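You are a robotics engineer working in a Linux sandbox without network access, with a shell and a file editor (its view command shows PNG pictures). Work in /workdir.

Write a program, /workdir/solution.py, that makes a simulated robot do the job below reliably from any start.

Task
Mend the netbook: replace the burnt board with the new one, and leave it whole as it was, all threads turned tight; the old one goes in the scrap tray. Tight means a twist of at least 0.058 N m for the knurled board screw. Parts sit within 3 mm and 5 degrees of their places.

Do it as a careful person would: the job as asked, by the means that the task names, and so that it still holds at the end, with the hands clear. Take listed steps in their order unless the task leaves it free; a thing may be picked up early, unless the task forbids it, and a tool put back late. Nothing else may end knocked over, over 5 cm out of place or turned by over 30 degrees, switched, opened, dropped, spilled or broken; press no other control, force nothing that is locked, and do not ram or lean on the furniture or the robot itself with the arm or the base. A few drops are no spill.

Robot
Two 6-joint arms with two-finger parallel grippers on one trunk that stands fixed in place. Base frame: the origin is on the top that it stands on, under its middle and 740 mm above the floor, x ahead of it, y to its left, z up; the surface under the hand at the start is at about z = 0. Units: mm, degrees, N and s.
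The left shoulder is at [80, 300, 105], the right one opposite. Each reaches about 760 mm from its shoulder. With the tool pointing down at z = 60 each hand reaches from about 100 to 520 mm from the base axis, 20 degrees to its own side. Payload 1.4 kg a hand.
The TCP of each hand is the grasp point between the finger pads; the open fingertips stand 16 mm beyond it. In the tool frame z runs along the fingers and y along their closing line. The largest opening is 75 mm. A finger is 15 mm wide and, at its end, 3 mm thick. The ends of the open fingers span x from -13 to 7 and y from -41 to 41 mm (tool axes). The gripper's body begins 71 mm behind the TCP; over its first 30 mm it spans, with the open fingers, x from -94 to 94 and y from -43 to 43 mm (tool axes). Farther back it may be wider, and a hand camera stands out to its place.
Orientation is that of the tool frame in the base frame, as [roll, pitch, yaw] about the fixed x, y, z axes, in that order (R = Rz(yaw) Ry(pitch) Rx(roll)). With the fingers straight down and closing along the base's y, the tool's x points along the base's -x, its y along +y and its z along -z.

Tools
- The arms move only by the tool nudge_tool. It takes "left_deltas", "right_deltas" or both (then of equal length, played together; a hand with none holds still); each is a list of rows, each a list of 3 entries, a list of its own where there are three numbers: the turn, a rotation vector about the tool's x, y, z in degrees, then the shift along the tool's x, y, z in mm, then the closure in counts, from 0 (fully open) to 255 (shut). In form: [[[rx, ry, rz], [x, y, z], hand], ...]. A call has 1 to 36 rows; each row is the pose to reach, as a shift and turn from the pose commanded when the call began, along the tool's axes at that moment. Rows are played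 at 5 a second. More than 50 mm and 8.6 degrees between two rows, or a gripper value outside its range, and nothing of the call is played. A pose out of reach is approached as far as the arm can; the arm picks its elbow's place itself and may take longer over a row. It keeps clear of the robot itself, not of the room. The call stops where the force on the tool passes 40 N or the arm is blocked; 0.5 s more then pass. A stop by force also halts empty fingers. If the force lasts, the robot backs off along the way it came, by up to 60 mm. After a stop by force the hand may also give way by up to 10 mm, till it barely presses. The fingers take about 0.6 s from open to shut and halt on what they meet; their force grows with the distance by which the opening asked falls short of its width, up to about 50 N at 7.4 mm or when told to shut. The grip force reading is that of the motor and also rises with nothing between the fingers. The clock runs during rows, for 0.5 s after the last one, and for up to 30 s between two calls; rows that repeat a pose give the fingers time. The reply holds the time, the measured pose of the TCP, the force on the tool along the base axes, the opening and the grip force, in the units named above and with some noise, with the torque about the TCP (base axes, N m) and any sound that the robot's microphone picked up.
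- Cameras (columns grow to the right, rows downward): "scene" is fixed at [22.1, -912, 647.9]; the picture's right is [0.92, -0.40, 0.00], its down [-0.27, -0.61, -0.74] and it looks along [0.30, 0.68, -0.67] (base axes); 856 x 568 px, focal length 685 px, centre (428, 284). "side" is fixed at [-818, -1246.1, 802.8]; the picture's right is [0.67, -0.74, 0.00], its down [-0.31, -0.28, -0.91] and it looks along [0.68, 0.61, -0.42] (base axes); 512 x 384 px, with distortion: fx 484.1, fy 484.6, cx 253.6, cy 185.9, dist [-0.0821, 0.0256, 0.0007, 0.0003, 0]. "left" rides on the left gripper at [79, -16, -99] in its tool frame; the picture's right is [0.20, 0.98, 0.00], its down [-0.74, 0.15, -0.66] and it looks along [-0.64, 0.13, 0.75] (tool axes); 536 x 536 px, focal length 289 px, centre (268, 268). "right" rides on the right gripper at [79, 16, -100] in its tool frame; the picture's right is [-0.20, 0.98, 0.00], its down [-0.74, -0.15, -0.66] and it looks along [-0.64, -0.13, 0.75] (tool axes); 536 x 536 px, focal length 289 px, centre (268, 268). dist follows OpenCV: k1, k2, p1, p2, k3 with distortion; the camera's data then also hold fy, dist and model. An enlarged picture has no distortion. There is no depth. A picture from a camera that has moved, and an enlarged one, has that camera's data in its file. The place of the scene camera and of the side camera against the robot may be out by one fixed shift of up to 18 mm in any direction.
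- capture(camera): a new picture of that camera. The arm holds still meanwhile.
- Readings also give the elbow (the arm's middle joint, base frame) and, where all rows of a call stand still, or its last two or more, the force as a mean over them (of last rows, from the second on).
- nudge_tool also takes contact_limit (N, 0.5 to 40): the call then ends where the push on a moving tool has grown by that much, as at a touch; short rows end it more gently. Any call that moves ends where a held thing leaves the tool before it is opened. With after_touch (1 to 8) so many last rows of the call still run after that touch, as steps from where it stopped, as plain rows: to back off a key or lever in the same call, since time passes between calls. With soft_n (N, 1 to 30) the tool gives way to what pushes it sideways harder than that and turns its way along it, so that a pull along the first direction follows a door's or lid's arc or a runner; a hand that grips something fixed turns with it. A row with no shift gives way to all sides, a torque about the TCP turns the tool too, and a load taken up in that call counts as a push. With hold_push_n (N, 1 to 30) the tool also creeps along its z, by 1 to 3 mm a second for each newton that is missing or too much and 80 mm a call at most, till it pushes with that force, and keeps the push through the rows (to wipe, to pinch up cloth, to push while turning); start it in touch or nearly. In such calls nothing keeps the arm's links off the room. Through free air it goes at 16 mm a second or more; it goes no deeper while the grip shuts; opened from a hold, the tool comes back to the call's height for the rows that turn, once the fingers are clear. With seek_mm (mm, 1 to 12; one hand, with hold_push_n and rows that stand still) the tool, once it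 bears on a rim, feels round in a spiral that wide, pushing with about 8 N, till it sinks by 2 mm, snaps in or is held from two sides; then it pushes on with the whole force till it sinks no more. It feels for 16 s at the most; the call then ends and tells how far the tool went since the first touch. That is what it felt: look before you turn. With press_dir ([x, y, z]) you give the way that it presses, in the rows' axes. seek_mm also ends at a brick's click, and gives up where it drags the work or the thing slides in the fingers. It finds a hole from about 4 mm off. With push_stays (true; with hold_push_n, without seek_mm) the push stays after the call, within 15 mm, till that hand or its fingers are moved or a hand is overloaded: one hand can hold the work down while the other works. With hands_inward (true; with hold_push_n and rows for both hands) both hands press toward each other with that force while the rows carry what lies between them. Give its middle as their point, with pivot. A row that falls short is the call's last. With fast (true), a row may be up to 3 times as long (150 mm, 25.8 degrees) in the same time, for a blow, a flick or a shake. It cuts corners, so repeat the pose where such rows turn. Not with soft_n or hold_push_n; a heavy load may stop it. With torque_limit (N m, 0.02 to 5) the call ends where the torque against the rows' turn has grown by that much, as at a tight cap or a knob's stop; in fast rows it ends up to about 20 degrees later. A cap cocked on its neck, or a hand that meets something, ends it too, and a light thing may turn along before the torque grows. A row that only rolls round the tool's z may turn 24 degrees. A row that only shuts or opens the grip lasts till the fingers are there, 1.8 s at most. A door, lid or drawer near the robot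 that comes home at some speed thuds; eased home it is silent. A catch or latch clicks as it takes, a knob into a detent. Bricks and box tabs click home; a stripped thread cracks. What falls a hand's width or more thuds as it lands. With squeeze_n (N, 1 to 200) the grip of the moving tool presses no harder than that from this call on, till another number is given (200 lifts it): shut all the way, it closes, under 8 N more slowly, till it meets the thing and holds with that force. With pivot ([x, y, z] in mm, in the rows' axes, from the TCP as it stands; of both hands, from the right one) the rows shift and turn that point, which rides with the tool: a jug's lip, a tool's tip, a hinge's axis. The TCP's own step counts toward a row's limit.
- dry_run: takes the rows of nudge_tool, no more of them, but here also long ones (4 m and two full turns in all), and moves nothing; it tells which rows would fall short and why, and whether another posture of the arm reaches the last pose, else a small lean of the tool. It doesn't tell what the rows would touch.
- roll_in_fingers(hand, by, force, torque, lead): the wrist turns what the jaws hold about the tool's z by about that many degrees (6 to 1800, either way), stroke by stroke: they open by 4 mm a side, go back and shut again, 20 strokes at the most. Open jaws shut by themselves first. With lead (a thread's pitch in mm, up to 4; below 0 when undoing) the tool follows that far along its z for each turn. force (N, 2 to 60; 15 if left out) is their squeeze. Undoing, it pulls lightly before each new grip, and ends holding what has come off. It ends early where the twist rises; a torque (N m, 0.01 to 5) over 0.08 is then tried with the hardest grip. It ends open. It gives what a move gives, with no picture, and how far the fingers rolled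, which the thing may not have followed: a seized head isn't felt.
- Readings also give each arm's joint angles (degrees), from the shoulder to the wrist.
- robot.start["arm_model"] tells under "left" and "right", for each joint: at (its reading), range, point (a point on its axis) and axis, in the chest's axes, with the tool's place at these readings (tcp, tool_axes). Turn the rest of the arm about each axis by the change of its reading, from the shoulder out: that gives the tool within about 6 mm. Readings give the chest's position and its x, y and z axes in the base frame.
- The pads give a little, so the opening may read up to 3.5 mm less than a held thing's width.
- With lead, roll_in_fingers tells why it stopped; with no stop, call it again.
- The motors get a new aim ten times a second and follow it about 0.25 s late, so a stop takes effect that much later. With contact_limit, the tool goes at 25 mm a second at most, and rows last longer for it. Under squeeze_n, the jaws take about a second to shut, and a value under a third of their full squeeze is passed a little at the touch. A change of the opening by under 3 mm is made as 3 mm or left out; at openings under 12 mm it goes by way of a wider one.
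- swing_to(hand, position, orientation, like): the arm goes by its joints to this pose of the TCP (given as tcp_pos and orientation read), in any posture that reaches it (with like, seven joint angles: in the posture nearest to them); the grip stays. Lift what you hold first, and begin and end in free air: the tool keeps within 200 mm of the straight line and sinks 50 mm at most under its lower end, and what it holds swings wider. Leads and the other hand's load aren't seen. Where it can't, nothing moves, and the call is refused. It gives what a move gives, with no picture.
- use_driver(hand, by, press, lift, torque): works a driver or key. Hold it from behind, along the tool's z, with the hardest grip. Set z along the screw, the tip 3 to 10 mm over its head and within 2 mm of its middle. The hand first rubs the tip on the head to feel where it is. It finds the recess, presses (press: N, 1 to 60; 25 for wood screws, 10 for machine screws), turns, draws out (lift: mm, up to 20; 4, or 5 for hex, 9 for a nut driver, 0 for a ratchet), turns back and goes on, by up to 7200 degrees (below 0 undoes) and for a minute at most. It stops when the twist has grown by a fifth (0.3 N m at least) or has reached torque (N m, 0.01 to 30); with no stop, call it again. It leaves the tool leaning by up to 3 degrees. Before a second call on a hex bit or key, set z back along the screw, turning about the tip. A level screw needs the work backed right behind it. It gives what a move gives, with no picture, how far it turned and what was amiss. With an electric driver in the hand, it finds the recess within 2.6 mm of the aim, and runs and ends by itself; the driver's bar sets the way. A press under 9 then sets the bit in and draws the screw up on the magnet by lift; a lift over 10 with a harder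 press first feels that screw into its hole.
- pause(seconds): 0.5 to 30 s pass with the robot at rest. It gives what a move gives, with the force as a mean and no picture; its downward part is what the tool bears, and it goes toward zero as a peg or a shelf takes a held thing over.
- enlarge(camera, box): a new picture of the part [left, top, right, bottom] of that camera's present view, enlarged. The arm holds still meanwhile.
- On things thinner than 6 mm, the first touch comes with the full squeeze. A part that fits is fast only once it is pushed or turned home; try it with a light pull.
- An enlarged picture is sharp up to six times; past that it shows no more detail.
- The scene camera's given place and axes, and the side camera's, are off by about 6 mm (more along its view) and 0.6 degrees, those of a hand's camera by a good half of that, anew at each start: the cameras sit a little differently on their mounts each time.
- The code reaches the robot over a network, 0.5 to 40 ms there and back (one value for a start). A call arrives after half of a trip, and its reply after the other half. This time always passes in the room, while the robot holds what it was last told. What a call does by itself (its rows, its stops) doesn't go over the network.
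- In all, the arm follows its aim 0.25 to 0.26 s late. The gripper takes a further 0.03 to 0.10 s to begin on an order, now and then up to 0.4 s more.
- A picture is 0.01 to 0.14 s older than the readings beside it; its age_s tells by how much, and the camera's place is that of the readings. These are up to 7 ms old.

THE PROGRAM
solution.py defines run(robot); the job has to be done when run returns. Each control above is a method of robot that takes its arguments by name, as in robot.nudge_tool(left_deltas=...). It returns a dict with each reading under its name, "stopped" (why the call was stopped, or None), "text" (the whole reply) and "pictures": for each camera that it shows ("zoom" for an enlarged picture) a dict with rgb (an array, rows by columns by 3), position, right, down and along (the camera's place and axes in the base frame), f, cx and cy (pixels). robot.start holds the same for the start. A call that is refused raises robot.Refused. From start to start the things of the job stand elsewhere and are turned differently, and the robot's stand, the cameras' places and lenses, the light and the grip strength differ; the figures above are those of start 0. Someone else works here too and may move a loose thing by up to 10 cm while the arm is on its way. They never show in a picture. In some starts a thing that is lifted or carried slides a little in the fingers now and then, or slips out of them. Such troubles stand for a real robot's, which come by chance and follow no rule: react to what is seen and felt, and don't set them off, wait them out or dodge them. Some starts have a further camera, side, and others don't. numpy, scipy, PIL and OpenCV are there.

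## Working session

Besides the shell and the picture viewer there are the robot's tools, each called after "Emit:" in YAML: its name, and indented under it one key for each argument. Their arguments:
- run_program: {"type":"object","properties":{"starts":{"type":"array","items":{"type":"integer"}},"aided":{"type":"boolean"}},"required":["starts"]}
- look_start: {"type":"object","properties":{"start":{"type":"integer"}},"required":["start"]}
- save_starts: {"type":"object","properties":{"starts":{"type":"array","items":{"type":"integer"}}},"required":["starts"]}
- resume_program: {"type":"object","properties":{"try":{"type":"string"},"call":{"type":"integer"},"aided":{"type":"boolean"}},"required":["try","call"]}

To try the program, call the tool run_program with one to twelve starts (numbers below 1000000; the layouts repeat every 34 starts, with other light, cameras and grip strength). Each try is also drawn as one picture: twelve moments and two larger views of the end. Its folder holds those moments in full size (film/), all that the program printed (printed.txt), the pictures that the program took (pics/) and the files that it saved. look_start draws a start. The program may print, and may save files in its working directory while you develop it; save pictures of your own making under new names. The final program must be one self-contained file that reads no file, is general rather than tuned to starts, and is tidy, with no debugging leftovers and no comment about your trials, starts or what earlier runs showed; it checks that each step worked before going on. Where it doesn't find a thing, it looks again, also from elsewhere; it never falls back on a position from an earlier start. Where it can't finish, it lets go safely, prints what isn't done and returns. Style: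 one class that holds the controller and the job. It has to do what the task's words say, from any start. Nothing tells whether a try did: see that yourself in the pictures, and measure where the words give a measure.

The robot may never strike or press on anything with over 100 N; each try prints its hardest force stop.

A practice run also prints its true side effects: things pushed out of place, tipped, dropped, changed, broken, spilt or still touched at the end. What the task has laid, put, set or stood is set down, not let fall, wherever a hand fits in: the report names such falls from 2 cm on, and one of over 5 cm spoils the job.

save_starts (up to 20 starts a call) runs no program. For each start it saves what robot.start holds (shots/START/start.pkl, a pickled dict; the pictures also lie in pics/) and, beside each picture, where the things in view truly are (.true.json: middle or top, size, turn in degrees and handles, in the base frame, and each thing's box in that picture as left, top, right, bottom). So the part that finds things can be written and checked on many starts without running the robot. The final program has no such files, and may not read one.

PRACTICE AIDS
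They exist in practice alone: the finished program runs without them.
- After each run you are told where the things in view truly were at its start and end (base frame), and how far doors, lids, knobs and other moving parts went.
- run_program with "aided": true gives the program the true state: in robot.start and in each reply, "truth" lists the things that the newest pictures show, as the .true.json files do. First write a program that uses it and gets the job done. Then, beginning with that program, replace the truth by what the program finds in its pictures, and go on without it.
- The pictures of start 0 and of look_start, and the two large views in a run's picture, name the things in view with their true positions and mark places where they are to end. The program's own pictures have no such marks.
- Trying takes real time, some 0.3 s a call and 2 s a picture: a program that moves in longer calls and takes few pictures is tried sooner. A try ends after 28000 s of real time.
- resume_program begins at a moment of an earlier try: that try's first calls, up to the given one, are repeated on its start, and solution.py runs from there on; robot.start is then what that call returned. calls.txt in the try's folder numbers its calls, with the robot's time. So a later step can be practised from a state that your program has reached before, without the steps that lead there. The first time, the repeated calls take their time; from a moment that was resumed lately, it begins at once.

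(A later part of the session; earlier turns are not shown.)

```bash
cd /workdir; cat src/e_looking.py src/f_handling.py
```

```text
    # --------------------------------------------------------------------------- looking

    def look(self, at=None, zoom=1.0):
        """A picture from the hand, whole or enlarged round a point, with the gripper masked."""
        hand = self.hand
        if at is None:
            picture = self.robot.capture(camera='right')['pictures']['right']
        else:
            half = np.array([self.lens['cx'], self.lens['cy']])
            local = apply(inv(hand @ self.mount), at)
            middle = np.clip(half + self.lens['f'] * local[:2] / local[2], half / zoom, 2 * half - half / zoom)
            box = np.r_[middle - half / zoom, middle + half / zoom].round().astype(int).tolist()
            picture = self.robot.enlarge(camera='right', box=box)['pictures']['zoom']
        view = make_view(picture, hand @ self.mount)
        for sign in (-1, 1):
            for part in (FINGER[1:7], np.vstack([FINGER[[0, 1, 6, 7]], FINGER_ROOT])):
                hide(view, apply(hand, finger(part, sign, self.width)))
        hide(view, apply(hand, corners(-43, 0, 104, 130, -95, -69)))
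        return view

    def look_at(self, x, y, turn=0, distance=110):
        """Go to where this place on the table is in plain view, and take a picture; None if out of reach."""
        for lean in (0, 10, -10, 20, -20, 30, 40):
            pose = (downward(x, y, 0, self.bearing((x, y)) + turn) @ rigid(turn=(0, -lean, 0))
                    @ rigid((-10, 0, -distance)))
            if self.freedom(pose) > 3 and (pose[0, 3] < 100 or lean >= 30 and pose[0, 3] < 170):
                self.travel(pose)
                if self.opening < WIDEST:
                    self.fingers(WIDEST)
                view = self.look()
                self.update_map(view)
                return view
        return None

    def calibrate_camera(self):
        """Find how the camera sits on the hand, from the outline of the open fingers."""
        view = self.look(apply(self.hand, (0, 0, -10)), 1.6)
        view.camera = self.mount
        view.hidden[:] = 0
        outline, _, normals, _ = in_sight(view, fingers_outline(self.width), np.eye(4))
        shade = cv2.GaussianBlur(np.log(view.image.mean(axis=2) + 10), (0, 0), 2)
        shifts = np.mgrid[-15:15.1:1.5, -9:9.1:1.5, -15:15.1:1.5].reshape(3, -1).T
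        pixels = project(view, outline[:, :3] + shifts[:, None])[0]
        contrast = sample(shade, pixels + 5 * normals) - sample(shade, pixels - 5 * normals)
        shift = shifts[np.clip(contrast, -0.5, 0.5).mean(axis=1).argmax()]
        found = fit(view, fingers_outline(self.width), rigid(shift), (10, 0.4), 3, self.mount[:3, 3])
        if found.share > 0.8:
            self.mount = inv(found.pose) @ self.mount
        return found.share > 0.8

    def take_bearings(self, view, landmark=None, slack=(1.5, 0.7), reach=4):
        """Correct the hand's pose, and the view's, by the netbook or by another fixed thing."""
        if landmark:
            outline = placed(landmark.pose, landmark.outline)
        else:
            seated = [part for part in self.parts if part.seated]
            outline = np.vstack([in_sight(behind(view, seated), CASE, np.eye(4))[0]]
                                + [placed(part.pose, part.outline) for part in seated])
        for scale in (1, 2.5):
            found = fit(view, outline, np.eye(4), np.multiply(slack, scale), reach * scale, self.hand[:3, 3])
            if found.share > 0.5 and found.count > 40:
                (self.learn if found.count > 350 else self.settle)(inv(found.pose) @ self.hand)
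                view.camera = self.hand @ self.mount
                return
        raise RuntimeError('the %s is not seen where it should be' % (landmark.name if landmark else 'netbook'))

    def refit(self, view, item):
        """Correct the pose of a thing that is near where it was last seen."""
        for slack, reach in (((2, 1.5), 4), ((6, 6), 10)):
            found = fit(view, item.outline, item.pose, slack, reach, detail=2 if item is self.tray else 0.8)
            if found.share > 0.55 and found.count > 30:
                item.pose = found.pose
                return
        raise RuntimeError('the %s is not where it was last seen' % item.name)

    def observe(self, item=None, landmark=None):
        """Take a picture, and correct by it the poses of the hand, of its load and of this thing."""
        view = self.look()
        if self.load:
            self.load.pose = self.hand @ self.grip
            if hasattr(self.load, 'seat'):
                self.refit(view, self.load)
                self.grip = inv(self.hand) @ self.load.pose
            view = behind(view, [self.load])
        if landmark or np.all(np.abs(self.hand[:2, 3]) < (90, 130)):
            self.take_bearings(view, landmark)
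        if self.load:
            self.load.pose = self.hand @ self.grip
        if item:
            self.refit(view, item)
        return view

    def spot(self, view, item, middle):
        """Seek a thing anywhere near this middle in the picture. Tells whether it is there."""
        coarse = item is self.tray
        slack = (6, 6, 6, 5, 5, 5) if hasattr(item, 'seat') else (8, 8, 2, 1, 1, 6)
        guesses = candidates(view, item.outline, 4 * hasattr(item, 'seat'), item.face, middle, 220,
                             range(-180, 180, 4) if hasattr(item, 'seat') else range(-90, 90, 4), 4, 5 if coarse else 2)
        fits = [fit(view, item.outline, pose, slack, 12 if coarse else 6, detail=2 if coarse else 0.8)
                for pose in guesses + [item.pose] * (item.pose is not None)]
        for found in sorted(fits, key=lambda found: -found.count):
            if found.share < 0.6 or found.count < 0.25 * len(item.outline) or not -12 < found.pose[2, 3] < 40:
                continue
            if item.outline is not BOARD['outline'] or is_scorched(view, found.pose) == (item is self.burnt):
                item.pose = found.pose
                return True
        return False

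    def lookouts(self):
        """Places all round the arm from which the whole work area is seen, the near ones first."""
        polar = [(250, -100), (250, -60), (400, -50), (230, 25), (250, 65), (390, 50), (430, 30), (540, 35),
                 (300, -10), (390, -80), (520, -35), (520, 55)]
        return [self.shoulder + radius * flat(yaw=angle)[:2, 0] for radius, angle in polar]

    def find(self, item):
        """Look for a thing where it was last seen, then everywhere, and end with it in plain view."""
        for turn in (0, 50, -50):
            for place in ([] if item.pose is None else [item.pose[:2, 3]]) + self.lookouts():
                view = self.look_at(*place, turn)
                if view and self.spot(view, item, place):
                    if norm(item.pose[:2, 3] - place) < 50:
                        return
                    view = self.look_at(*item.pose[:2, 3], turn)
                    if not view or self.spot(view, item, item.pose[:2, 3]):
                        return
        raise RuntimeError('the %s is nowhere to be seen' % item.name)

    def update_map(self, view):
        """Note where the picture shows bare table."""
        image, valid = top_view(view, 0, self.map_middle, MAP_RADIUS, MAP_CELL)
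        bare = valid & (norm(tint(image) - self.table_tint, axis=2) < 0.2)
        cells = np.moveaxis(np.indices(bare.shape), 0, 2) * MAP_CELL - MAP_RADIUS + self.map_middle
        slant = norm(cells - view.camera[:2, 3], axis=2) / view.camera[2, 3]
        self.bare = np.where(valid & (slant < 0.7), bare, self.bare | bare & (slant < 1.6))

    def room_for(self, part, poses):
        """How far from anything else the part would lie at each of these poses."""
        bare = cv2.medianBlur(self.bare.astype(np.uint8), 3)
        for item in self.parts + [self.rack, self.tray]:
            if item is not part and item.pose is not None:
                cells = (apply(item.pose, np.vstack(item.solids))[:, :2] - self.map_middle + MAP_RADIUS) / MAP_CELL
                cv2.fillConvexPoly(bare, cv2.convexHull(cells[:, ::-1].round().astype(np.int32)), 0)
        room = MAP_CELL * cv2.distanceTransform(bare, cv2.DIST_L2, 5)
        points = np.vstack([np.mgrid[low[0]:high[0]:5j, low[1]:high[1]:8j, 0:1].reshape(3, -1).T
                            for low, high in (solid[[0, -1]] for solid in part.solids)])
        cells = (np.array([apply(pose, points)[:, :2] for pose in poses]) - self.map_middle + MAP_RADIUS) / MAP_CELL
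        return sample(room, cells[..., ::-1]).min(axis=1)

    # -------------------------------------------------------------------- handling parts

    def line_up(self, goal, tolerance, item=None, landmark=None, radius=50):
        """Look and correct until the hand is at the goal, which is a function of what is seen."""
        for attempt in range(10):
            self.observe(item, landmark)
            miss = gap(goal(), self.hand)
            sideways = norm(miss[:2]) + radius * np.radians(abs(miss[5]))
            if max(sideways, abs(miss[2]) / 2.5, norm(miss[3:5]) / 2.5) < tolerance * (1 + attempt / 8):
                return
            self.creep(goal())
        raise RuntimeError('the hand does not come to rest at its aim')

    def within_reach(self, hand):
        return min(self.freedom(hand), self.freedom(raised(hand, max(0, CRUISE - hand[2, 3])))) > 2

    def choose_grip(self, part, pose, goals, leans=range(0, 45, 5)):
        """The most upright grip (the tool in the part's axes, and the width) that also reaches a goal."""
        for lean in leans:
            for *place, width in part.grips:
                grip = pinch(*place, lean)
                if self.within_reach(pose @ grip) and (not goals or self.goal_for(grip, goals) is not None):
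                    return grip, width
        return None

    def goal_for(self, grip, goals):
        return next((goal for goal in goals if tilt_of(grip) < 18 and self.within_reach(goal @ grip)), None)

    def hold(self, item, width, squeeze):
        self.fingers(0, squeeze_n=squeeze)
        if not -4 < self.width - width < 2:
            self.fingers(width + 8)
            raise RuntimeError('the fingers did not close properly on the %s' % item.name)
        self.load, self.grip, self.held_width = item, inv(self.hand) @ item.pose, self.width
        item.seated = False

    def let_go(self):
        self.relax()
        self.load = None
        self.fingers(min(self.width + 9, WIDEST))
        self.move(raised(self.hand, 30))

    def pick(self, part, goals=()):
        """Find a part, grip it and lift it clear."""
        if not part.seated:
            self.find(part)
        choice = self.choose_grip(part, part.pose, goals) or self.choose_grip(part, part.pose, ())
        if not choice:
            raise RuntimeError('the %s is out of reach' % part.name)
        grip, width = choice
        self.travel(raised(part.pose @ grip, 32))
        self.opening = width + (8 if part.seated and width > 40 else 14)
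        seated, part.seated = part.seated, False
        self.observe(part)
        part.seated = seated
        self.move(raised(part.pose @ grip, 15))
        self.line_up(lambda: raised(part.pose @ grip, 15), 1.5, part, radius=20)
        self.move(part.pose @ grip, 5)
        self.line_up(lambda: part.pose @ grip, 0.8, part, radius=20)
        self.hold(part, width, 35)
        self.move(raised(self.hand, 14), 3)
        self.observe()

    def set_down(self, pose):
        """Lower the load until it rests about at this pose, and let go."""
        part = self.load
        self.move(raised(pose @ inv(self.grip), 6), 6)
        self.press(3, 16)
        self.let_go()
        self.observe(part)

    def free_place(self, goals):
        """A pose on the bare table for the load, from which it can be taken on to a goal."""
        part = self.load
        poses = [flat(*self.shoulder) @ flat(yaw=angle) @ flat(radius, yaw=yaw) for radius in range(170, 400, 15)
                 for angle in range(-115, 61, 4) for yaw in range(-180, 180, 15)]
        poses = [pose for pose in poses if pose[0, 3] < 60 and pose[1, 3] < 280]
        room = self.room_for(part, poses)
        merit = np.minimum(room, 35) - 0.02 * np.array([norm(pose[:2, 3] - part.pose[:2, 3]) for pose in poses])
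        for index in np.argsort(-merit):
            if room[index] > 10 and self.freedom(poses[index] @ inv(self.grip)) > 8:
                if self.within_reach(poses[index] @ inv(self.grip)) and self.choose_grip(part, poses[index], goals, [0]):
                    return poses[index]
        raise RuntimeError('there is no free place for the %s' % part.name)

    def park(self, goals):
        """Set the load down on the bare table."""
        for _ in range(4):
            pose = self.free_place(goals)
            self.travel(raised(pose @ inv(self.grip), 42))
            self.update_map(self.observe())
            if self.room_for(self.load, [pose])[0] > 6:
                return self.set_down(pose)
        raise RuntimeError('the places chosen for the %s were not free' % self.load.name)

    def fetch(self, part, goals):
        """Get a part into the hand so that it can be put at one of the goals, and give that goal."""
        for _ in range(3):
            if not self.load:
                self.pick(part, goals)
            goal = self.goal_for(inv(self.grip), goals)
            if goal is not None:
                return goal
            self.park(goals)
        raise RuntimeError('no grip brings the %s to its place' % part.name)

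    def set_aside(self, part):
        if not self.load:
            self.pick(part, [part.seat] * part.seated)
        self.park([part.seat])

    def clear_rack(self):
        """Move the new board away if it lies on the screw rack, and find the rack."""
        if not self.load:
            self.find(self.new)
            self.spot(self.look(), self.rack, self.new.pose[:2, 3])
        if self.load or self.rack.pose is None or any(
                np.all(np.abs(hole[:2]) < (72, 87)) for hole in apply(inv(self.new.pose) @ self.rack.pose, RACK_HOLES)):
            self.set_aside(self.new)
        self.find(self.rack)
        self.rack.pose = flat(*self.rack.pose[:2, 3], 0, yaw_of(self.rack.pose))

    def scrap(self):
        """Lay the burnt board in the scrap tray."""
        if not self.load:
            self.find(self.tray)
        goal = self.fetch(self.burnt, [self.tray.pose @ flat(0, 0, 4, yaw) for yaw in (0, 180)])
        inside = inv(self.tray.pose) @ goal
        self.travel(raised(goal @ inv(self.grip), 40))
        try:
            self.line_up(lambda: raised(self.tray.pose @ inside @ inv(self.grip), 36), 3, self.tray)
        except RuntimeError:
            if self.load:
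                self.park(())
            raise
        self.set_down(self.tray.pose @ inside)
        self.observe(self.tray)
        rim = apply(inv(self.tray.pose) @ self.burnt.pose, self.burnt.solids[0])
        if np.any(np.abs(rim) > (68, 81, 16)):
            raise RuntimeError('the burnt board does not lie flat in the tray')

    def is_home(self, part):
        miss = gap(part.pose, part.seat)
        return norm(miss[:2]) < 1.8 and miss[2] < 1.3 and norm(miss[3:]) < 2

    def install(self, part):
        """Put a part onto its pins or into its guides, and press it home."""
        self.fetch(part, [part.seat])
        self.travel(raised(part.seat @ inv(self.grip), 25))
        self.observe()
        self.move(raised(part.seat @ inv(self.grip), 9), 6)
        self.line_up(lambda: raised(part.seat @ inv(self.grip), 8), 0.7)
        self.press(4, 12)
        self.observe()
        if part.pose[2, 3] - part.seat[2, 3] < 3 and 'click' not in self.sounds:
            self.press(part.push - 4, 6)
            self.observe()
        if not self.is_home(part):
            raise RuntimeError('the %s did not go home' % part.name)
        self.let_go()
        self.observe(part)
        part.seated = self.is_home(part)
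        if not part.seated:
            raise RuntimeError('the %s does not sit in its place' % part.name)
```

```bash
cd /workdir; cat src/g_screws.py src/h_job.py; cat dev/harness.py dev/tools.py dev/build.sh dev/x.py
```

```text
    # ---------------------------------------------------------------------------- screws

    def see_head(self, screw, radius=4):
        """Measure a screw's place and turn in an enlarged picture. Gives by how much it had turned."""
        view = self.look(screw.pose[:3, 3], 5)
        view.hidden[:] = 0
        pose = find_cross(view, screw.pose, radius)
        if pose is None:
            raise RuntimeError('the %s is not where it should be' % screw.name)
        ray = pose[:3, 3] - view.camera[:3, 3]
        trust = (1, 1, 1) if screw is self.load else (1, 1, 0.05)
        pose[:3, 3] += ray * np.dot(trust * ray, screw.pose[:3, 3] - pose[:3, 3]) / np.dot(trust * ray, ray)
        turn, screw.pose = wrap(yaw_of(pose) - yaw_of(screw.pose)), pose
        if screw is self.load:
            self.grip = inv(self.hand) @ pose
        return turn

    @staticmethod
    def on_head(hole, height, yaw):
        """The tool's pose for gripping a screw whose head stands this high over its hole."""
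        return pinch(hole[0], hole[1], hole[2] + max(2.3, height + 1.5), yaw)

    def stroke_ends(self, hole):
        """The least and the greatest yaw of the strokes at this hole."""
        middle = self.bearing(hole)
        middle += np.mean([self.joints_for(self.on_head(hole, 0, middle + turn))[5] for turn in (-100, 100)])
        return middle - STROKE / 2, middle + STROKE / 2

    def straddle(self, screw, hole, height, yaw, landmark=None):
        """Bring the open fingers round the head of a screw."""
        self.travel(raised(self.on_head(hole, height, yaw), 20))
        self.fingers(19)
        self.line_up(lambda: raised(self.on_head(hole, height, yaw), 16), 1.8, landmark=landmark, radius=5)
        screw.pose = flat(*hole) @ flat(z=height + HEAD)
        self.see_head(screw)
        height = screw.pose[2, 3] - hole[2] - HEAD
        self.move(self.on_head(hole, height, yaw), 5)
        self.line_up(lambda: self.on_head(hole, height, yaw), 0.7, landmark=landmark, radius=5)
        self.see_head(screw)

    def roll(self, hole, heights, yaws, opening):
        """Shut or open the fingers, and then turn them about a screw's axis."""
        count = int(abs(yaws[1] - yaws[0]) / (23 if opening else 16)) + 2
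        rows = [self.aim_for(raised(self.on_head(hole, height, yaw), 0))
                for height, yaw in np.linspace((heights[0], yaws[0]), (heights[1], yaws[1]), count)[1:]]
        self.opening = opening
        self.send([self.command] + rows, fast=True, squeeze_n=55)

    def stroke(self, screw, hole, start, end):
        """Turn a screw, let go and turn back. Gives by how much it fell short, and the twist that was read."""
        height = screw.pose[2, 3] - hole[2] - HEAD
        after = float(np.clip(height + PITCH * (end - start) / 360, 0, PITCH * TURNS))
        self.roll(hole, (height, after), (start, end), 0)
        twist = self.reply['right_moment'][2]
        if not 6 < self.width < 12:
            raise RuntimeError('the fingers lost the head of the %s' % screw.name)
        self.roll(hole, (after, after), (end, start), 19)
        screw.pose = flat(*hole) @ flat(z=after + HEAD, yaw=yaw_of(screw.pose) + end - start)
        self.line_up(lambda: self.on_head(hole, after, start), 1.5, radius=0)
        return abs(self.see_head(screw)), twist

    def lift_screw(self, screw, landmark=None):
        """Grip the screw between the fingers and pull lightly. Tells whether it came out."""
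        self.hold(screw, 10, 45)
        pose = screw.pose
        self.observe(landmark=landmark)
        screw.pose = pose
        self.see_head(screw)
        start = self.hand
        for _ in range(5):
            self.send([raised(self.command, 2)])
            if self.upthrust < -9:
                break
        self.see_head(screw)
        if screw.pose[2, 3] - pose[2, 3] < 4:
            self.move(start)
            self.load, screw.pose = None, pose
            self.fingers(19)
            return False
        self.move(raised(start, 20), 5)
        return True

    def insert(self, hole, yaw, depth, landmark=None):
        """Put the shank of the screw in the fingers this deep into a hole."""
        screw = self.load

        def above(height, shift=0.0):
            upright = flat(*hole, yaw) @ flat(shift, 0, height + SHANK + HEAD)
            return upright @ flat(yaw=-yaw_of(inv(self.grip))) @ inv(self.grip)

        self.travel(above(12))
        self.observe(landmark=landmark)
        for shift in (0, 0, 0.8, -0.8, 1.6, -1.6):
            self.see_head(screw)
            self.move(above(2.5, shift), 5)
            self.line_up(lambda: above(1.5, shift), 0.4, landmark=landmark, radius=0)
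            self.press(3, depth + 4)
            self.observe(landmark=landmark)
            self.see_head(screw)
            if hole[2] + SHANK + HEAD - screw.pose[2, 3] > depth - 1.3:
                return
        raise RuntimeError('the %s does not go into its hole' % screw.name)

    def undo(self, index):
        """Unscrew a screw from the burnt board and stand it in the rack."""
        screw, hole = self.screws[index], apply(self.burnt.pose, SCREW_HOLES[index])
        if not self.load:
            low, high = self.stroke_ends(hole)
            self.straddle(screw, hole, 0, low)
            left = TURNS - max(0, screw.pose[2, 3] - hole[2] - HEAD - 0.8) / PITCH
            while left > 0 or not self.lift_screw(screw):
                if left < -3:
                    raise RuntimeError('the %s does not come loose' % screw.name)
                self.stroke(screw, hole, low, high)
                left -= STROKE / 360
        stand = apply(self.rack.pose, RACK_HOLES[index])
        self.insert(stand, self.bearing(stand), SHANK, self.rack)
        self.let_go()
        self.observe(landmark=self.rack)
        screw.pose = flat(*stand) @ flat(z=HEAD)
        self.see_head(screw)

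    def set_screw(self, index):
        """Take a screw from the rack and stand it in its hole in the new board."""
        screw, hole = self.screws[index], apply(self.new.pose, SCREW_HOLES[index])
        if not self.load:
            stand = apply(self.rack.pose, RACK_HOLES[index])
            self.straddle(screw, stand, 0, self.bearing(stand), self.rack)
            if not self.lift_screw(screw, self.rack):
                raise RuntimeError('the %s does not come out of the rack' % screw.name)
        self.insert(hole, self.bearing(hole), SHANK - PITCH * TURNS)
        self.let_go()

    def tighten(self, index):
        """Turn a screw down until the fingers slip on its head, and measure the twist that this takes."""
        screw, hole = self.screws[index], apply(self.new.pose, SCREW_HOLES[index])
        low, high = self.stroke_ends(hole)
        self.straddle(screw, hole, PITCH * TURNS, high)
        slips = 0
        for _ in range(18):
            shortfall, _ = self.stroke(screw, hole, high, low)
            slips = slips + 1 if shortfall > 20 else 0
            if slips == 2:
                break
        if slips < 2 or screw.pose[2, 3] - hole[2] - HEAD > 1.2:
            raise RuntimeError('the %s does not draw tight' % screw.name)
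        twists = []
        for opening in (19, 0):
            readings = []
            for start in np.linspace(high, low, 9)[:-1]:
                self.roll(hole, (0, 0), (start, start - STROKE / 8), opening)
                readings.append(self.reply['right_moment'][2])
            self.roll(hole, (0, 0), (low, high), 19)
            twists.append(np.mean(readings))
        screw.twist = twists[1] - twists[0]
        if screw.twist < TIGHT:
            raise RuntimeError('the %s took a twist of only %.3f N m' % (screw.name, screw.twist))

    # ------------------------------------------------------------------------------- job

    def get_ready(self):
        """Calibrate the camera, find the netbook, and calibrate the arm by looking at it from all sides."""
        self.base, self.offsets, self.play, self.samples = np.eye(4), np.zeros(6), np.zeros(6), []
        self.opening = WIDEST
        for radius, angle in ((230, -62), (230, -85), (230, 50), (300, -70)):
            self.travel(flat(*self.shoulder, 0, angle) @ downward(radius, 0, 100, -28))
            if self.calibrate_camera():
                break
        else:
            raise RuntimeError('the camera does not see the fingers clearly')
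        for radius, angle in ((210, 0), (210, 25), (210, -25), (290, 0)):
            self.travel(flat(*self.shoulder, 0, angle) @ downward(radius, 0, 140, 0))
            view = self.look()
            guesses = candidates(view, NETBOOK, 0, 20, self.hand[:2, 3], 180, range(-180, 180, 3))
            found = max((fit(view, NETBOOK, pose, (10, 4), 8, self.hand[:3, 3]) for pose in guesses),
                        key=lambda found: found.count)
            if found.share > 0.5 and found.count > 400:
                break
        else:
            raise RuntimeError('the netbook is nowhere to be seen')
        hand = inv(found.pose) @ self.hand
        self.base = inv(flat(*found.pose[:2, 3], 0, yaw_of(found.pose)))
        self.learn(hand)
        self.map_middle = self.shoulder
        views = []
        for place in ((-20, 0, 125, -45), (20, 20, 80, -90), (0, 0, 70, 0), (0, -40, 70, 45), (0, 60, 100, 90)):
            self.travel(downward(*place))
            views.append(self.look())
            self.take_bearings(views[-1], slack=(4, 2), reach=6)
        ring = rectangle(LIGHT, 0, 0, 230, 310, 0, spacing=5)
        self.table_tint = np.median(np.vstack([tint(sample(view.image, in_sight(view, ring, np.eye(4))[1]))
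                                               for view in views]), axis=0)
        for view in views:
            self.update_map(view)

    def survey(self):
        """Look round for bare table, the tray, the rack and the new board."""
        for place in self.lookouts()[6::-1]:
            view = self.look_at(*place)
            for item in (self.new, self.rack, self.tray):
                if view and item.pose is None:
                    self.spot(view, item, place)

    def inspect(self):
        """Check from above that all parts sit in their places."""
        self.travel(downward(0, 10, 110, -90))
        self.fingers(WIDEST)
        view = self.observe()
        for part in (self.new, self.cooler, self.battery):
            self.refit(view, part)
            miss = gap(part.pose, part.seat)
            if norm(miss[:3]) > 3 or norm(miss[3:]) > 5:
                raise RuntimeError('the %s is out of its place' % part.name)

    def steps(self):
        steps = [('finding the netbook', self.get_ready), ('looking round', self.survey),
                 ('taking the battery out', self.set_aside, self.battery),
                 ('taking the cooler off', self.set_aside, self.cooler),
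                 ('clearing the screw rack', self.clear_rack)]
        steps += [('undoing screw %d' % (index + 1), self.undo, index) for index in range(3)]
        steps += [('scrapping the burnt board', self.scrap), ('fitting the new board', self.install, self.new)]
        for index in range(3):
            steps += [('setting screw %d' % (index + 1), self.set_screw, index),
                      ('tightening screw %d' % (index + 1), self.tighten, index)]
        return steps + [('fitting the cooler', self.install, self.cooler),
                        ('fitting the battery', self.install, self.battery), ('the last check', self.inspect)]

    def attempt(self, name, action, *arguments):
        """Do a step, and again if something goes wrong. Tells whether it worked."""
        for _ in range(5):
            try:
                action(*arguments)
                return True
            except (RuntimeError, self.robot.Refused) as trouble:
                print('Trouble in %s: %s.' % (name, trouble))
        return False

    def withdraw(self):
        """Set down whatever is still held, and lift the hand clear."""
        if self.load:
            self.press(3, CRUISE + 20)
            self.let_go()
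        self.move(raised(self.hand, max(0, 100 - self.hand[2, 3])))

    def repair(self):
        steps = self.steps()
        while steps and self.attempt(*steps[0]):
            steps.pop(0)
        self.attempt('withdrawing', self.withdraw)
        print('Not done: %s.' % ', '.join(step[0] for step in steps) if steps else 'The netbook is mended.')


def run(robot):
    NetbookRepair(robot).repair()

# ======== development harness
import pickle, time, os, traceback, sys
np.set_printoptions(precision=2,suppress=True,linewidth=220)
TR=open('trace.txt','w',buffering=1); SPY=[None]
def tr(*a): print(SPY[0].n,*a,file=TR)
class Spy:
    def __init__(s,robot,n=0): s._r=robot; s.start=robot.start; s.Refused=robot.Refused; s.n=n; s.log=[]; s.job=None; s.truth=None; SPY[0]=s
    def __getattr__(s,name):
        def call(**k):
            j=s.job; cmd=j.command.copy(); s.n+=1
            r=getattr(s._r,name)(**k); s.truth=r.get('truth')
            e=dict(n=s.n,name=name,args=k,cmd=cmd,reply={a:b for a,b in r.items() if a not in('pictures','text') and not a.startswith('left')})
            if r.get('heard') or r.get('stopped'): tr('!!',r.get('heard'),r.get('stopped'))
            odd=[l for l in r['text'].split('\n') if l and not l.startswith(('left_','right_','clock','chest'))]
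            if odd and name not in ('capture','enlarge'): tr('??',odd)
            if r.get('pictures'):
                p=dict(list(r['pictures'].values())[0]); os.makedirs('v',exist_ok=True); cv2.imwrite('v/%d.jpg'%s.n,p.pop('rgb')[...,::-1],[cv2.IMWRITE_JPEG_QUALITY,96,cv2.IMWRITE_JPEG_SAMPLING_FACTOR,0x111111])
                e.update(pic=p,hand=j.hand,mount=j.mount,joints=j.joints,width=j.width)
            s.log.append(e); return r
        return call
    def true(s,name): return [(t['centre'],t['yaw'],t['tilt']) for t in s.truth or [] if name in t['name'] and 'centre' in t]
def P6(T): return None if T is None else np.r_[T[:3,3],tilt_of(T),yaw_of(T)]
FITS=[]
_fit=fit
def fit(*a,**k):
    f=_fit(*a,**k); FITS.append('%d/%.2f'%(f.count,f.share)); return f
def traced(name,after):
    if not hasattr(NetbookRepair,name): return
    orig=getattr(NetbookRepair,name)
    def w(j,*a,**k):
        n=len(FITS); pre=SimpleNamespace(hand=j.hand,grip=j.grip,n=SPY[0].n,poses=[getattr(x,'pose',None) for x in a])
        try: r=orig(j,*a,**k)
        except RuntimeError as e: tr('  ',name,'FAILED',e,FITS[n:][-6:]); raise
        tr('  ',name,*after(j,pre,a,r,' '.join(FITS[n:][-6:]))); return r
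    setattr(NetbookRepair,name,w)
traced('calibrate_camera',lambda j,p,a,r,f:(f,j.mount[:3,3]))
traced('take_bearings',lambda j,p,a,r,f:(f,gap(j.hand,p.hand),'at',P6(j.hand)))
traced('refit',lambda j,p,a,r,f:(a[1].name,f,gap(a[1].pose,p.poses[1]),'at',P6(a[1].pose)))
traced('spot',lambda j,p,a,r,f:(a[1].name,r,f,P6(a[1].pose) if r else ''))
traced('see_head',lambda j,p,a,r,f:(f,gap(a[0].pose,p.poses[0]),'at',P6(a[0].pose),'grip',j.grip[:3,3] if j.load else ''))
traced('line_up',lambda j,p,a,r,f:('calls',SPY[0].n-p.n,gap(a[0](),j.hand)))
traced('press',lambda j,p,a,r,f:(a,'calls',SPY[0].n-p.n,gap(j.hand,p.hand)[:3],'F',j.reply['right_contact_force'],'over %.1f'%(j.read[2,3]-j.command[2,3]),j.sounds))
traced('travel',lambda j,p,a,r,f:(P6(a[0]),'miss',gap(a[0],j.hand)[:3],'lag',j.lag,'F',j.reply['right_contact_force']))
traced('hold',lambda j,p,a,r,f:(a[0].name,j.width,j.reply['right_finger_force']))
traced('roll',lambda j,p,a,r,f:(P6(j.hand),j.width,j.reply['right_finger_force'],'F',j.reply['right_contact_force'],'Mz',j.reply['right_moment'][2],'t',j.reply['clock']))
traced('tighten',lambda j,p,a,r,f:('twist',getattr(j.screws[a[0]],'twist',None)))
traced('free_place',lambda j,p,a,r,f:(P6(r),j.room_for(j.load,[r])))
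traced('lift_screw',lambda j,p,a,r,f:(r,))
def checkpoint(job,label):
    pickle.dump({k:v for k,v in vars(job).items() if k!='robot'},open('state_%d.pkl'%job.robot.n,'wb')); tr('## checkpoint',label,'t',job.reply['clock'])
def session(robot,body,resume=None):
    spy=Spy(robot,resume[1] if resume else 0)
    if resume:
        job=NetbookRepair.__new__(NetbookRepair); vars(job).update(pickle.load(open('/workdir/runs/%s/state_%d.pkl'%resume,'rb'))); job.robot=spy
        for items,m in (([job.battery],BATTERY),([job.cooler],COOLER),([job.burnt,job.new],BOARD),([job.rack],RACK),([job.tray],TRAY),(job.screws,SCREW)):
            for it in items: vars(it).update(m)
    else: job=NetbookRepair(spy)
    spy.job=job; t=time.time()
    try: body(job)
    except Exception: print(traceback.format_exc()[-900:]); tr(traceback.format_exc())
    checkpoint(job,'end'); pickle.dump(spy.log,open('log.pkl','wb')); print('real time',round(time.time()-t),'cpu',round(time.process_time()))
def whole(j,until=None,skip=()):
    j.done=getattr(j,'done',[])
    for step in j.steps():
        if step[0] in j.done or any(s in step[0] for s in skip): continue
        tr('====',step[0])
        if not j.attempt(*step): print('GAVE UP at',step[0]); return
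        j.done.append(step[0]); checkpoint(j,'after '+step[0])
        if until and until in step[0]: return
    j.withdraw(); print('mended; twists',[round(float(getattr(s,'twist',0)),3) for s in j.screws])
import pickle,json,time,glob,sys
for f in sorted(glob.glob('/workdir/src/[abc]_*.py')): exec(open(f).read())
np.set_printoptions(precision=2,suppress=True,linewidth=200)
_logs={}
def rundir(run): return glob.glob('/workdir/runs/%s*'%run)[0] if not glob.glob('/workdir/runs/%s'%run) else '/workdir/runs/%s'%run
def getlog(run):
    if run not in _logs: _logs[run]={e['n']:e for e in pickle.load(open(rundir(run)+'/log.pkl','rb'))}
    return _logs[run]
def getview(run,n,mask=True):
    e=getlog(run)[n]; p=dict(e['pic'],rgb=cv2.imread(glob.glob(rundir(run)+'/v/%d.*'%n)[0])[...,::-1]); h=e['hand']
    v=make_view(p,h@e['mount']); v.rgb=p['rgb']; v.hand=h; v.mount=e['mount']; v.width=e['width']
    if mask:
        for sign in (-1,1):
            for part in (FINGER[1:7], np.vstack([FINGER[[0, 1, 6, 7]], FINGER_ROOT])): hide(v, apply(h, finger(part, sign, e['width'])))
        hide(v, apply(h, corners(-43, 0, 104, 130, -95, -69)))
    return v
def overlay(v,items,s=1.5):
    im=cv2.resize(v.rgb[...,::-1],None,fx=s,fy=s,interpolation=cv2.INTER_CUBIC)
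    for o,T in items:
        rows,px,n,sc=in_sight(v,o,T)
        if not len(px): continue
        off,ok=edge_offsets(v,rows[:,6:9],px,n,np.maximum(.8*sc,1.5)); ok&=abs(off/sc)<1.6*np.maximum(.25,.5/sc)
        for u,k in zip((px+.5)*s,ok): cv2.circle(im,(int(u[0]),int(u[1])),1,(255,255,0) if k else (0,0,255),-1)
    return im
def tile(ims,cols,out='/workdir/view/m1.jpg'):
    ims=list(ims); ims+=[np.zeros_like(ims[0])]*(-len(ims)%cols)
    cv2.imwrite(out,np.vstack([np.hstack(ims[i:i+cols]) for i in range(0,len(ims),cols)]),[cv2.IMWRITE_JPEG_QUALITY,90])
def shape_fit(views,fn,x0,spans=(5,3,2,1,.8),prior=.02):
    """fn(x)->outline with a constant number of rows"""
    x=np.array(x0,float)
    for span in spans:
        O=fn(x); O=np.c_[O,np.arange(len(O))]; M=[]
        for v in views:
            rows,px,n,sc=in_sight(v,O,np.eye(4))
            if len(rows)==0: continue
            off,ok=edge_offsets(v,rows[:,6:9],px,n,np.maximum(span*sc,1.5)); M.append((v,rows[ok,10].astype(int),(px+off[:,None]*n)[ok],n[ok],sc[ok]))
        def res(y):
            P=fn(y)[:,:3]; return np.concatenate([np.sum((project(v,P[i])[0]-e)*n,1)/sc for v,i,e,n,sc in M]+[(y-x0)*prior])
        s=least_squares(res,x,loss='cauchy',f_scale=span/4); x=s.x
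    return x,len(s.fun),float(np.median(abs(s.fun)))
def urect(col,x,y,dx,dy,z,side=ANY,n=20,trim=.08,omit=()):
    O=rectangle(col,0,0,1,1,0,side,trim,(1-2*trim)/n,omit); O[:,:3]=O[:,:3]*[dx,dy,1]+[x,y,z]; return O
def ucirc(col,x,y,r,z,side=ANY):
    O=circle(col,0,0,1,0,side,.3); O[:,:3]=O[:,:3]*r+[x,y,z]; return O
#!/bin/bash
# usage: build.sh [extra dev files...]
cd /workdir; cat src/*.py "$@" > solution.py; python3 -m py_compile solution.py
def run(robot): session(robot,whole)
```

```bash
cd /workdir; wc runs/015_start0/trace.txt; grep -n "====\|checkpoint" runs/015_start0/trace.txt; sed -n 1,110p runs/015_start0/trace.txt | cut -c1-190
```

```text
  879 13459 79728 runs/015_start0/trace.txt
1:0 ==== finding the netbook
22:14 ## checkpoint after finding the netbook t 20.4
23:14 ==== looking round
48:28 ## checkpoint after looking round t 39.6
49:28 ==== taking the battery out
81:47 ## checkpoint after taking the battery out t 61.5
82:47 ==== taking the cooler off
120:70 ## checkpoint after taking the cooler off t 87.8
121:70 ==== clearing the screw rack
130:76 ## checkpoint after clearing the screw rack t 99.5
131:76 ==== undoing screw 1
269:175 ## checkpoint after undoing screw 1 t 208.0
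270:175 ==== undoing screw 2
879:689 ## checkpoint end t 479.0
0 ==== finding the netbook
1 ?? ["right joints allow a turn about the tool's z of: [100.0, -150.0]"]
1    travel [ 168.08 -503.28  100.      0.    -90.  ] miss [-0.12  0.62  0.3 ] lag [-0.17 -0.26  0.19 -0.05 -0.27  0.03] F [2.4, -4.1, 1.4]
2    calibrate_camera 159/0.96 [  77.21   17.76 -100.72]
3 ?? ["right joints allow a turn about the tool's z of: [120.0, -120.0]"]
3    travel [ 270.1 -300.2  140.     0.    -0. ] miss [1.1 0.  0.7] lag [ 0.13  0.21 -0.36  0.13  0.06 -0.34] F [-2.7, -0.6, -2.5]
5 ?? ["right joints allow a turn about the tool's z of: [70.0, -180.0]"]
5    travel [-20.   0. 125.   0. -45.] miss [ 1.37  1.07 -0.04] lag [ 0.15  0.22 -0.24 -0.03 -0.06  0.49] F [-1.1, -0.7, -1.6]
6    take_bearings 1082/0.78 [-1.04 -1.21  0.04 -0.09  0.31  0.19] at [-22.41  -2.27 125.08   0.37 -44.43]
7 ?? ["right joints allow a turn about the tool's z of: [20.0, -220.0]"]
7    travel [ 20.  20.  80.   0. -90.] miss [ 0.61  0.58 -0.76] lag [ 0.07  0.    0.17 -0.33 -0.14  0.5 ] F [1.6, -1.6, 2.2]
8    take_bearings 1008/0.80 [ 0.22 -1.47  0.54 -0.07 -0.2  -0.17] at [ 19.62  17.95  81.31   0.19 -89.75]
9 ?? ["right joints allow a turn about the tool's z of: [110.0, -130.0]"]
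9    travel [ 0.  0. 70.  0. -0.] miss [-0.11 -0.19 -0.86] lag [ 0.01  0.07  0.13 -0.22 -0.12 -0.32] F [-4.5, -1.4, -1.5]
10    take_bearings 928/0.81 [ 0.27  1.49 -0.21 -0.12  0.15 -0.28] at [ 0.37  1.68 70.65  0.23 -0.69]
11 ?? ["right joints allow a turn about the tool's z of: [170.0, -80.0]"]
11    travel [  0. -40.  70.   0.  45.] miss [ 0.2  -0.54  0.98] lag [-0.04 -0.12 -0.08  0.04 -0.04 -0.28] F [0.2, 0.4, -0.2]
12    take_bearings 910/0.79 [ 0.19  1.94  0.11 -0.31  0.29  0.06] at [ -0.01 -37.52  69.14   0.51  44.81]
13 ?? ["right joints allow a turn about the tool's z of: [190.0, -50.0]"]
13    travel [  0.  60. 100.   0.  90.] miss [ 0.12 -0.87  1.22] lag [-0.04 -0.29  0.03  0.04  0.08 -0.51] F [1.0, 0.5, -2.8]
14    take_bearings 628/0.76 [-1.82  1.77 -0.31 -0.86 -0.09  0.17] at [-1.94 62.64 98.46  0.82 89.72]
14 ## checkpoint after finding the netbook t 20.4
14 ==== looking round
15 ?? ["right joints allow a turn about the tool's z of: [120.0, -120.0]"]
15    travel [ 88.62 168.6  106.79  20.    30.  ] miss [ 1.    0.55 -0.  ] lag [-0.09  0.13 -0.21 -0.1  -0.12  0.42] F [-5.9, -3.8, -2.9]
16    spot new board True 323/0.73 165/0.37 63/0.14 67/0.15 [ 77.55 298.3   11.18   0.76 -12.54]
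16    spot screw rack False 43/0.24 12/0.07 72/0.41 22/0.12 
16    spot scrap tray False 32/0.22 45/0.31 37/0.42 10/0.11 
17 ?? ["right joints allow a turn about the tool's z of: [120.0, -120.0]"]
17    travel [ -2.21 274.13 110.     0.    50.  ] miss [-1.54 -2.43 -0.32] lag [ 0.03 -0.47  0.9  -0.12  0.2   0.08] F [-5.4, -7.7, -3.1]
18    spot screw rack True 176/1.00 84/0.48 96/0.55 70/0.40 [-39.38 265.78   0.6    1.95  -0.14]
18    spot scrap tray False 41/0.26 64/0.44 8/0.05 64/0.44 
19 ?? ["right joints allow a turn about the tool's z of: [120.0, -120.0]"]
19    travel [-149.45  203.35  110.      0.     65.  ] miss [-1.36  1.48  2.31] lag [ 0.51 -0.22 -0.32  0.21  0.14 -0.03] F [1.5, 4.3, 2.0]
20    spot scrap tray False 29/0.25 12/0.10 39/0.33 14/0.11 
21 ?? ["right joints allow a turn about the tool's z of: [120.0, -120.0]"]
21    travel [-41.81  69.14 110.     0.    25.  ] miss [-0.06  1.04  2.  ] lag [-0.05 -0.14 -0.39  0.35 -0.42  0.32] F [3.2, 1.1, 1.2]
22    spot scrap tray False 74/0.48 44/0.35 47/0.36 50/0.51 
23 ?? ["right joints allow a turn about the tool's z of: [120.0, -120.0]"]
23    travel [  -8.16 -331.62  110.07   10.    -50.  ] miss [ 0.63 -1.17 -0.07] lag [-0.08  0.22 -0.49  0.17 -0.2   0.38] F [-5.1, 6.3, -3.8]
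24    spot scrap tray False 83/0.56 83/0.56 82/0.57 50/0.46 
25 ?? ["right joints allow a turn about the tool's z of: [120.0, -120.0]"]
25    travel [-129.33 -257.46  110.      0.    -60.  ] miss [-0.36  1.26 -0.72] lag [-0.02 -0.32  0.37 -0.14 -0.22  0.3 ] F [3.3, -5.1, 1.2]
26    spot scrap tray False 82/0.89 12/0.08 69/0.72 69/0.72 
27 ?? ["right joints allow a turn about the tool's z of: [120.0, -120.0]"]
27    travel [-304.48 -288.34  110.      0.   -100.  ] miss [-0.02 -0.28 -0.47] lag [ 0.04 -0.21  0.18 -0.26 -0.04  0.3 ] F [-1.2, -3.5, 1.4]
28    spot scrap tray False 68/0.59 68/0.59 60/0.56 60/0.56 
28 ## checkpoint after looking round t 39.6
28 ==== taking the battery out
29 ?? ["right joints allow a turn about the tool's z of: [20.0, -230.0]"]
29    travel [-55.    8.3  62.1   0.  -90. ] miss [ 1.2   0.28 -1.27] lag [ 0.39  0.05  0.12 -0.41  0.26  0.81] F [0.7, -0.4, 1.6]
30    take_bearings 518/0.75 [-0.1  -0.42 -0.79  0.33 -0.16  0.07] at [-56.3    7.6   62.57   0.67 -89.65]
30    refit battery 185/0.82 [-0.06 -0.01  0.14  0.23  0.25  0.06] at [-55.06   9.99  10.14   0.34   0.06]
31 ?? ["right joints allow a turn about the tool's z of: [20.0, -230.0]"]
32    take_bearings 603/0.74 [ 0.41 -0.51  0.27 -0.13 -0.04 -0.13] at [-55.96   8.18  45.96   0.3  -90.07]
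32    refit battery 178/0.79 [-0.01  0.03 -0.04 -0.11 -0.   -0.02] at [-55.07  10.02  10.1    0.28   0.04]
32    line_up calls 1 [ 0.98  0.1  -0.77 -0.18  0.24  0.11]
33 ?? ["right joints allow a turn about the tool's z of: [20.0, -230.0]"]
34    take_bearings 533/0.74 [ 0.   -0.05 -0.16 -0.05 -0.06 -0.01] at [-54.68   8.41  31.02   0.26 -89.98]
34    refit battery 170/0.76 [ 0.   -0.01 -0.06 -0.07 -0.11  0.04] at [-55.07  10.01  10.03   0.15   0.08]
34    line_up calls 1 [-0.33 -0.12 -0.89 -0.2   0.18  0.07]
35 ?? ["right joints allow a turn about the tool's z of: [20.0, -230.0]"]
35    hold battery 47.6 30.6
36 !! pop None
36 ?? ["right joints allow a turn about the tool's z of: [20.0, -230.0]", 'heard: pop']
37    refit battery 178/0.85 [ 0.08 -0.71  0.47  0.15  0.35 -0.16] at [-54.51   9.48  21.98   0.52  -0.07]
37    take_bearings 416/0.79 [-0.25  0.67 -0.54 -0.04  0.07  0.11] at [-54.57   8.43  41.44   0.39 -89.97]
37    free_place [-153.88 -238.32    0.      0.    -63.  ] [39.64]
38 ?? ["right joints allow a turn about the tool's z of: [30.0, -210.0]"]
38    travel [-155.35 -239.09   62.      0.24 -153.01] miss [1.16 0.68 0.21] lag [ 0.15  0.07 -0.1   0.08 -0.41  0.07] F [0.4, -0.7, -0.6]
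39    refit battery 206/0.99 [-0.27 -0.17 -0.51 -0.35  0.11 -0.08] at [-155.42 -239.28   41.28    0.76  -63.33]
40 ?? ["right joints allow a turn about the tool's z of: [30.0, -210.0]"]
41 ?? ["right joints allow a turn about the tool's z of: [30.0, -210.0]"]
42 ?? ["right joints allow a turn about the tool's z of: [30.0, -210.0]"]
43 ?? ["right joints allow a turn about the tool's z of: [30.0, -210.0]"]
43    press (3, 16) calls 3 [ 0.55  0.   -2.49] F [-0.3, 0.4, 7.5] over 1.6 
44 ?? ["right joints allow a turn about the tool's z of: [30.0, -210.0]"]
45 ?? ["right joints allow a turn about the tool's z of: [30.0, -210.0]"]
46 ?? ["right joints allow a turn about the tool's z of: [30.0, -210.0]"]
47    refit battery 206/0.90 [-0.44 -0.62  0.27 -0.86  0.23 -0.06] at [-155.78 -238.1     3.98    1.33  -63.19]
47 ## checkpoint after taking the battery out t 61.5
47 ==== taking the cooler off
48 ?? ["right joints allow a turn about the tool's z of: [120.0, -120.0]"]
48    travel [ 46.7 -62.   62.1   0.   -0. ] miss [-0.91 -1.94  0.11] lag [-0.03  0.03 -0.1   0.25  0.15 -0.65] F [-5.2, 1.1, -0.8]
49    take_bearings 509/0.89 [ 0.16  1.28  0.68  0.2   0.2  -0.04] at [ 47.77 -58.79  62.67   0.44  -0.79]
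49    refit cooler 306/0.92 [ 0.04  0.05  0.02 -0.09 -0.39  0.  ] at [ 45.04 -61.95  12.02   0.4    0.  ]
50 ?? ["right joints allow a turn about the tool's z of: [130.0, -120.0]"]
51    take_bearings 733/0.89 [ 0.17  0.72 -0.11 -0.    0.11  0.12] at [ 47.46 -60.32  46.     0.3   -0.17]
51    refit cooler 302/0.91 [-0.03  0.    0.01 -0.02  0.04 -0.  ] at [ 45.01 -61.95  12.03   0.37   0.  ]
52 ?? ["right joints allow a turn about the tool's z of: [130.0, -120.0]"]
53    take_bearings 727/0.89 [-0.24  0.07 -0.36 -0.01  0.01  0.01] at [ 46.53 -61.41  44.27   0.19  -0.16]
53    refit cooler 305/0.91 [ 0.02  0.   -0.04  0.02 -0.04  0.01] at [ 45.03 -61.95  11.99   0.4    0.01]
53    line_up calls 3 [ 0.08 -0.5   0.83 -0.15 -0.2   0.17]
54 ?? ["right joints allow a turn about the tool's z of: [130.0, -120.0]"]
55    take_bearings 680/0.89 [ 0.19 -0.61  0.74 -0.04 -0.14 -0.08] at [ 46.42 -61.44  32.16   0.53  -0.14]
55    refit cooler 290/0.91 [-0.01  0.01  0.01 -0.01  0.01  0.01] at [ 45.02 -61.94  12.     0.39   0.02]
56 ?? ["right joints allow a turn about the tool's z of: [130.0, -120.0]"]
57    take_bearings 676/0.89 [ 0.06  0.02 -0.06 -0.01 -0.01 -0.01] at [ 47.27 -61.51  30.31   0.54  -0.14]
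57    refit cooler 288/0.91 [-0.01 -0.    0.02 -0.02 -0.   -0.  ] at [ 45.01 -61.94  12.01   0.4    0.02]
57    line_up calls 3 [-0.68 -0.4  -0.18 -0.13  0.16  0.17]
58 ?? ["right joints allow a turn about the tool's z of: [130.0, -120.0]"]
58    hold cooler 51.4 29.0
59 !! pop None
59 ?? ["right joints allow a turn about the tool's z of: [130.0, -120.0]", 'heard: pop']
60    refit cooler 262/0.89 [ 0.31  0.24  0.19  0.03 -0.16  0.09] at [ 45.66 -61.32  23.92   0.45   0.12]
60    take_bearings 373/0.87 [ 0.22 -0.67 -0.57  0.05  0.12 -0.06] at [ 48.06 -61.92  40.85   0.35  -0.1 ]
60    free_place [-328.26 -268.79    0.      0.   -137.  ] [37.11]
61 ?? ["right joints allow a turn about the tool's z of: [90.0, -150.0]"]
61    travel [-329.93 -270.39   59.48    0.1  -137.16] miss [-1.    0.28 -1.33] lag [-0.27  0.23  0.04 -0.12 -0.21  0.1 ] F [-0.4, -2.3, 0.2]
62    refit cooler 246/0.84 [ 0.02  0.02  0.04  0.1   0.1  -0.05] at [-327.32 -269.08   43.36    0.33 -136.7 ]
```

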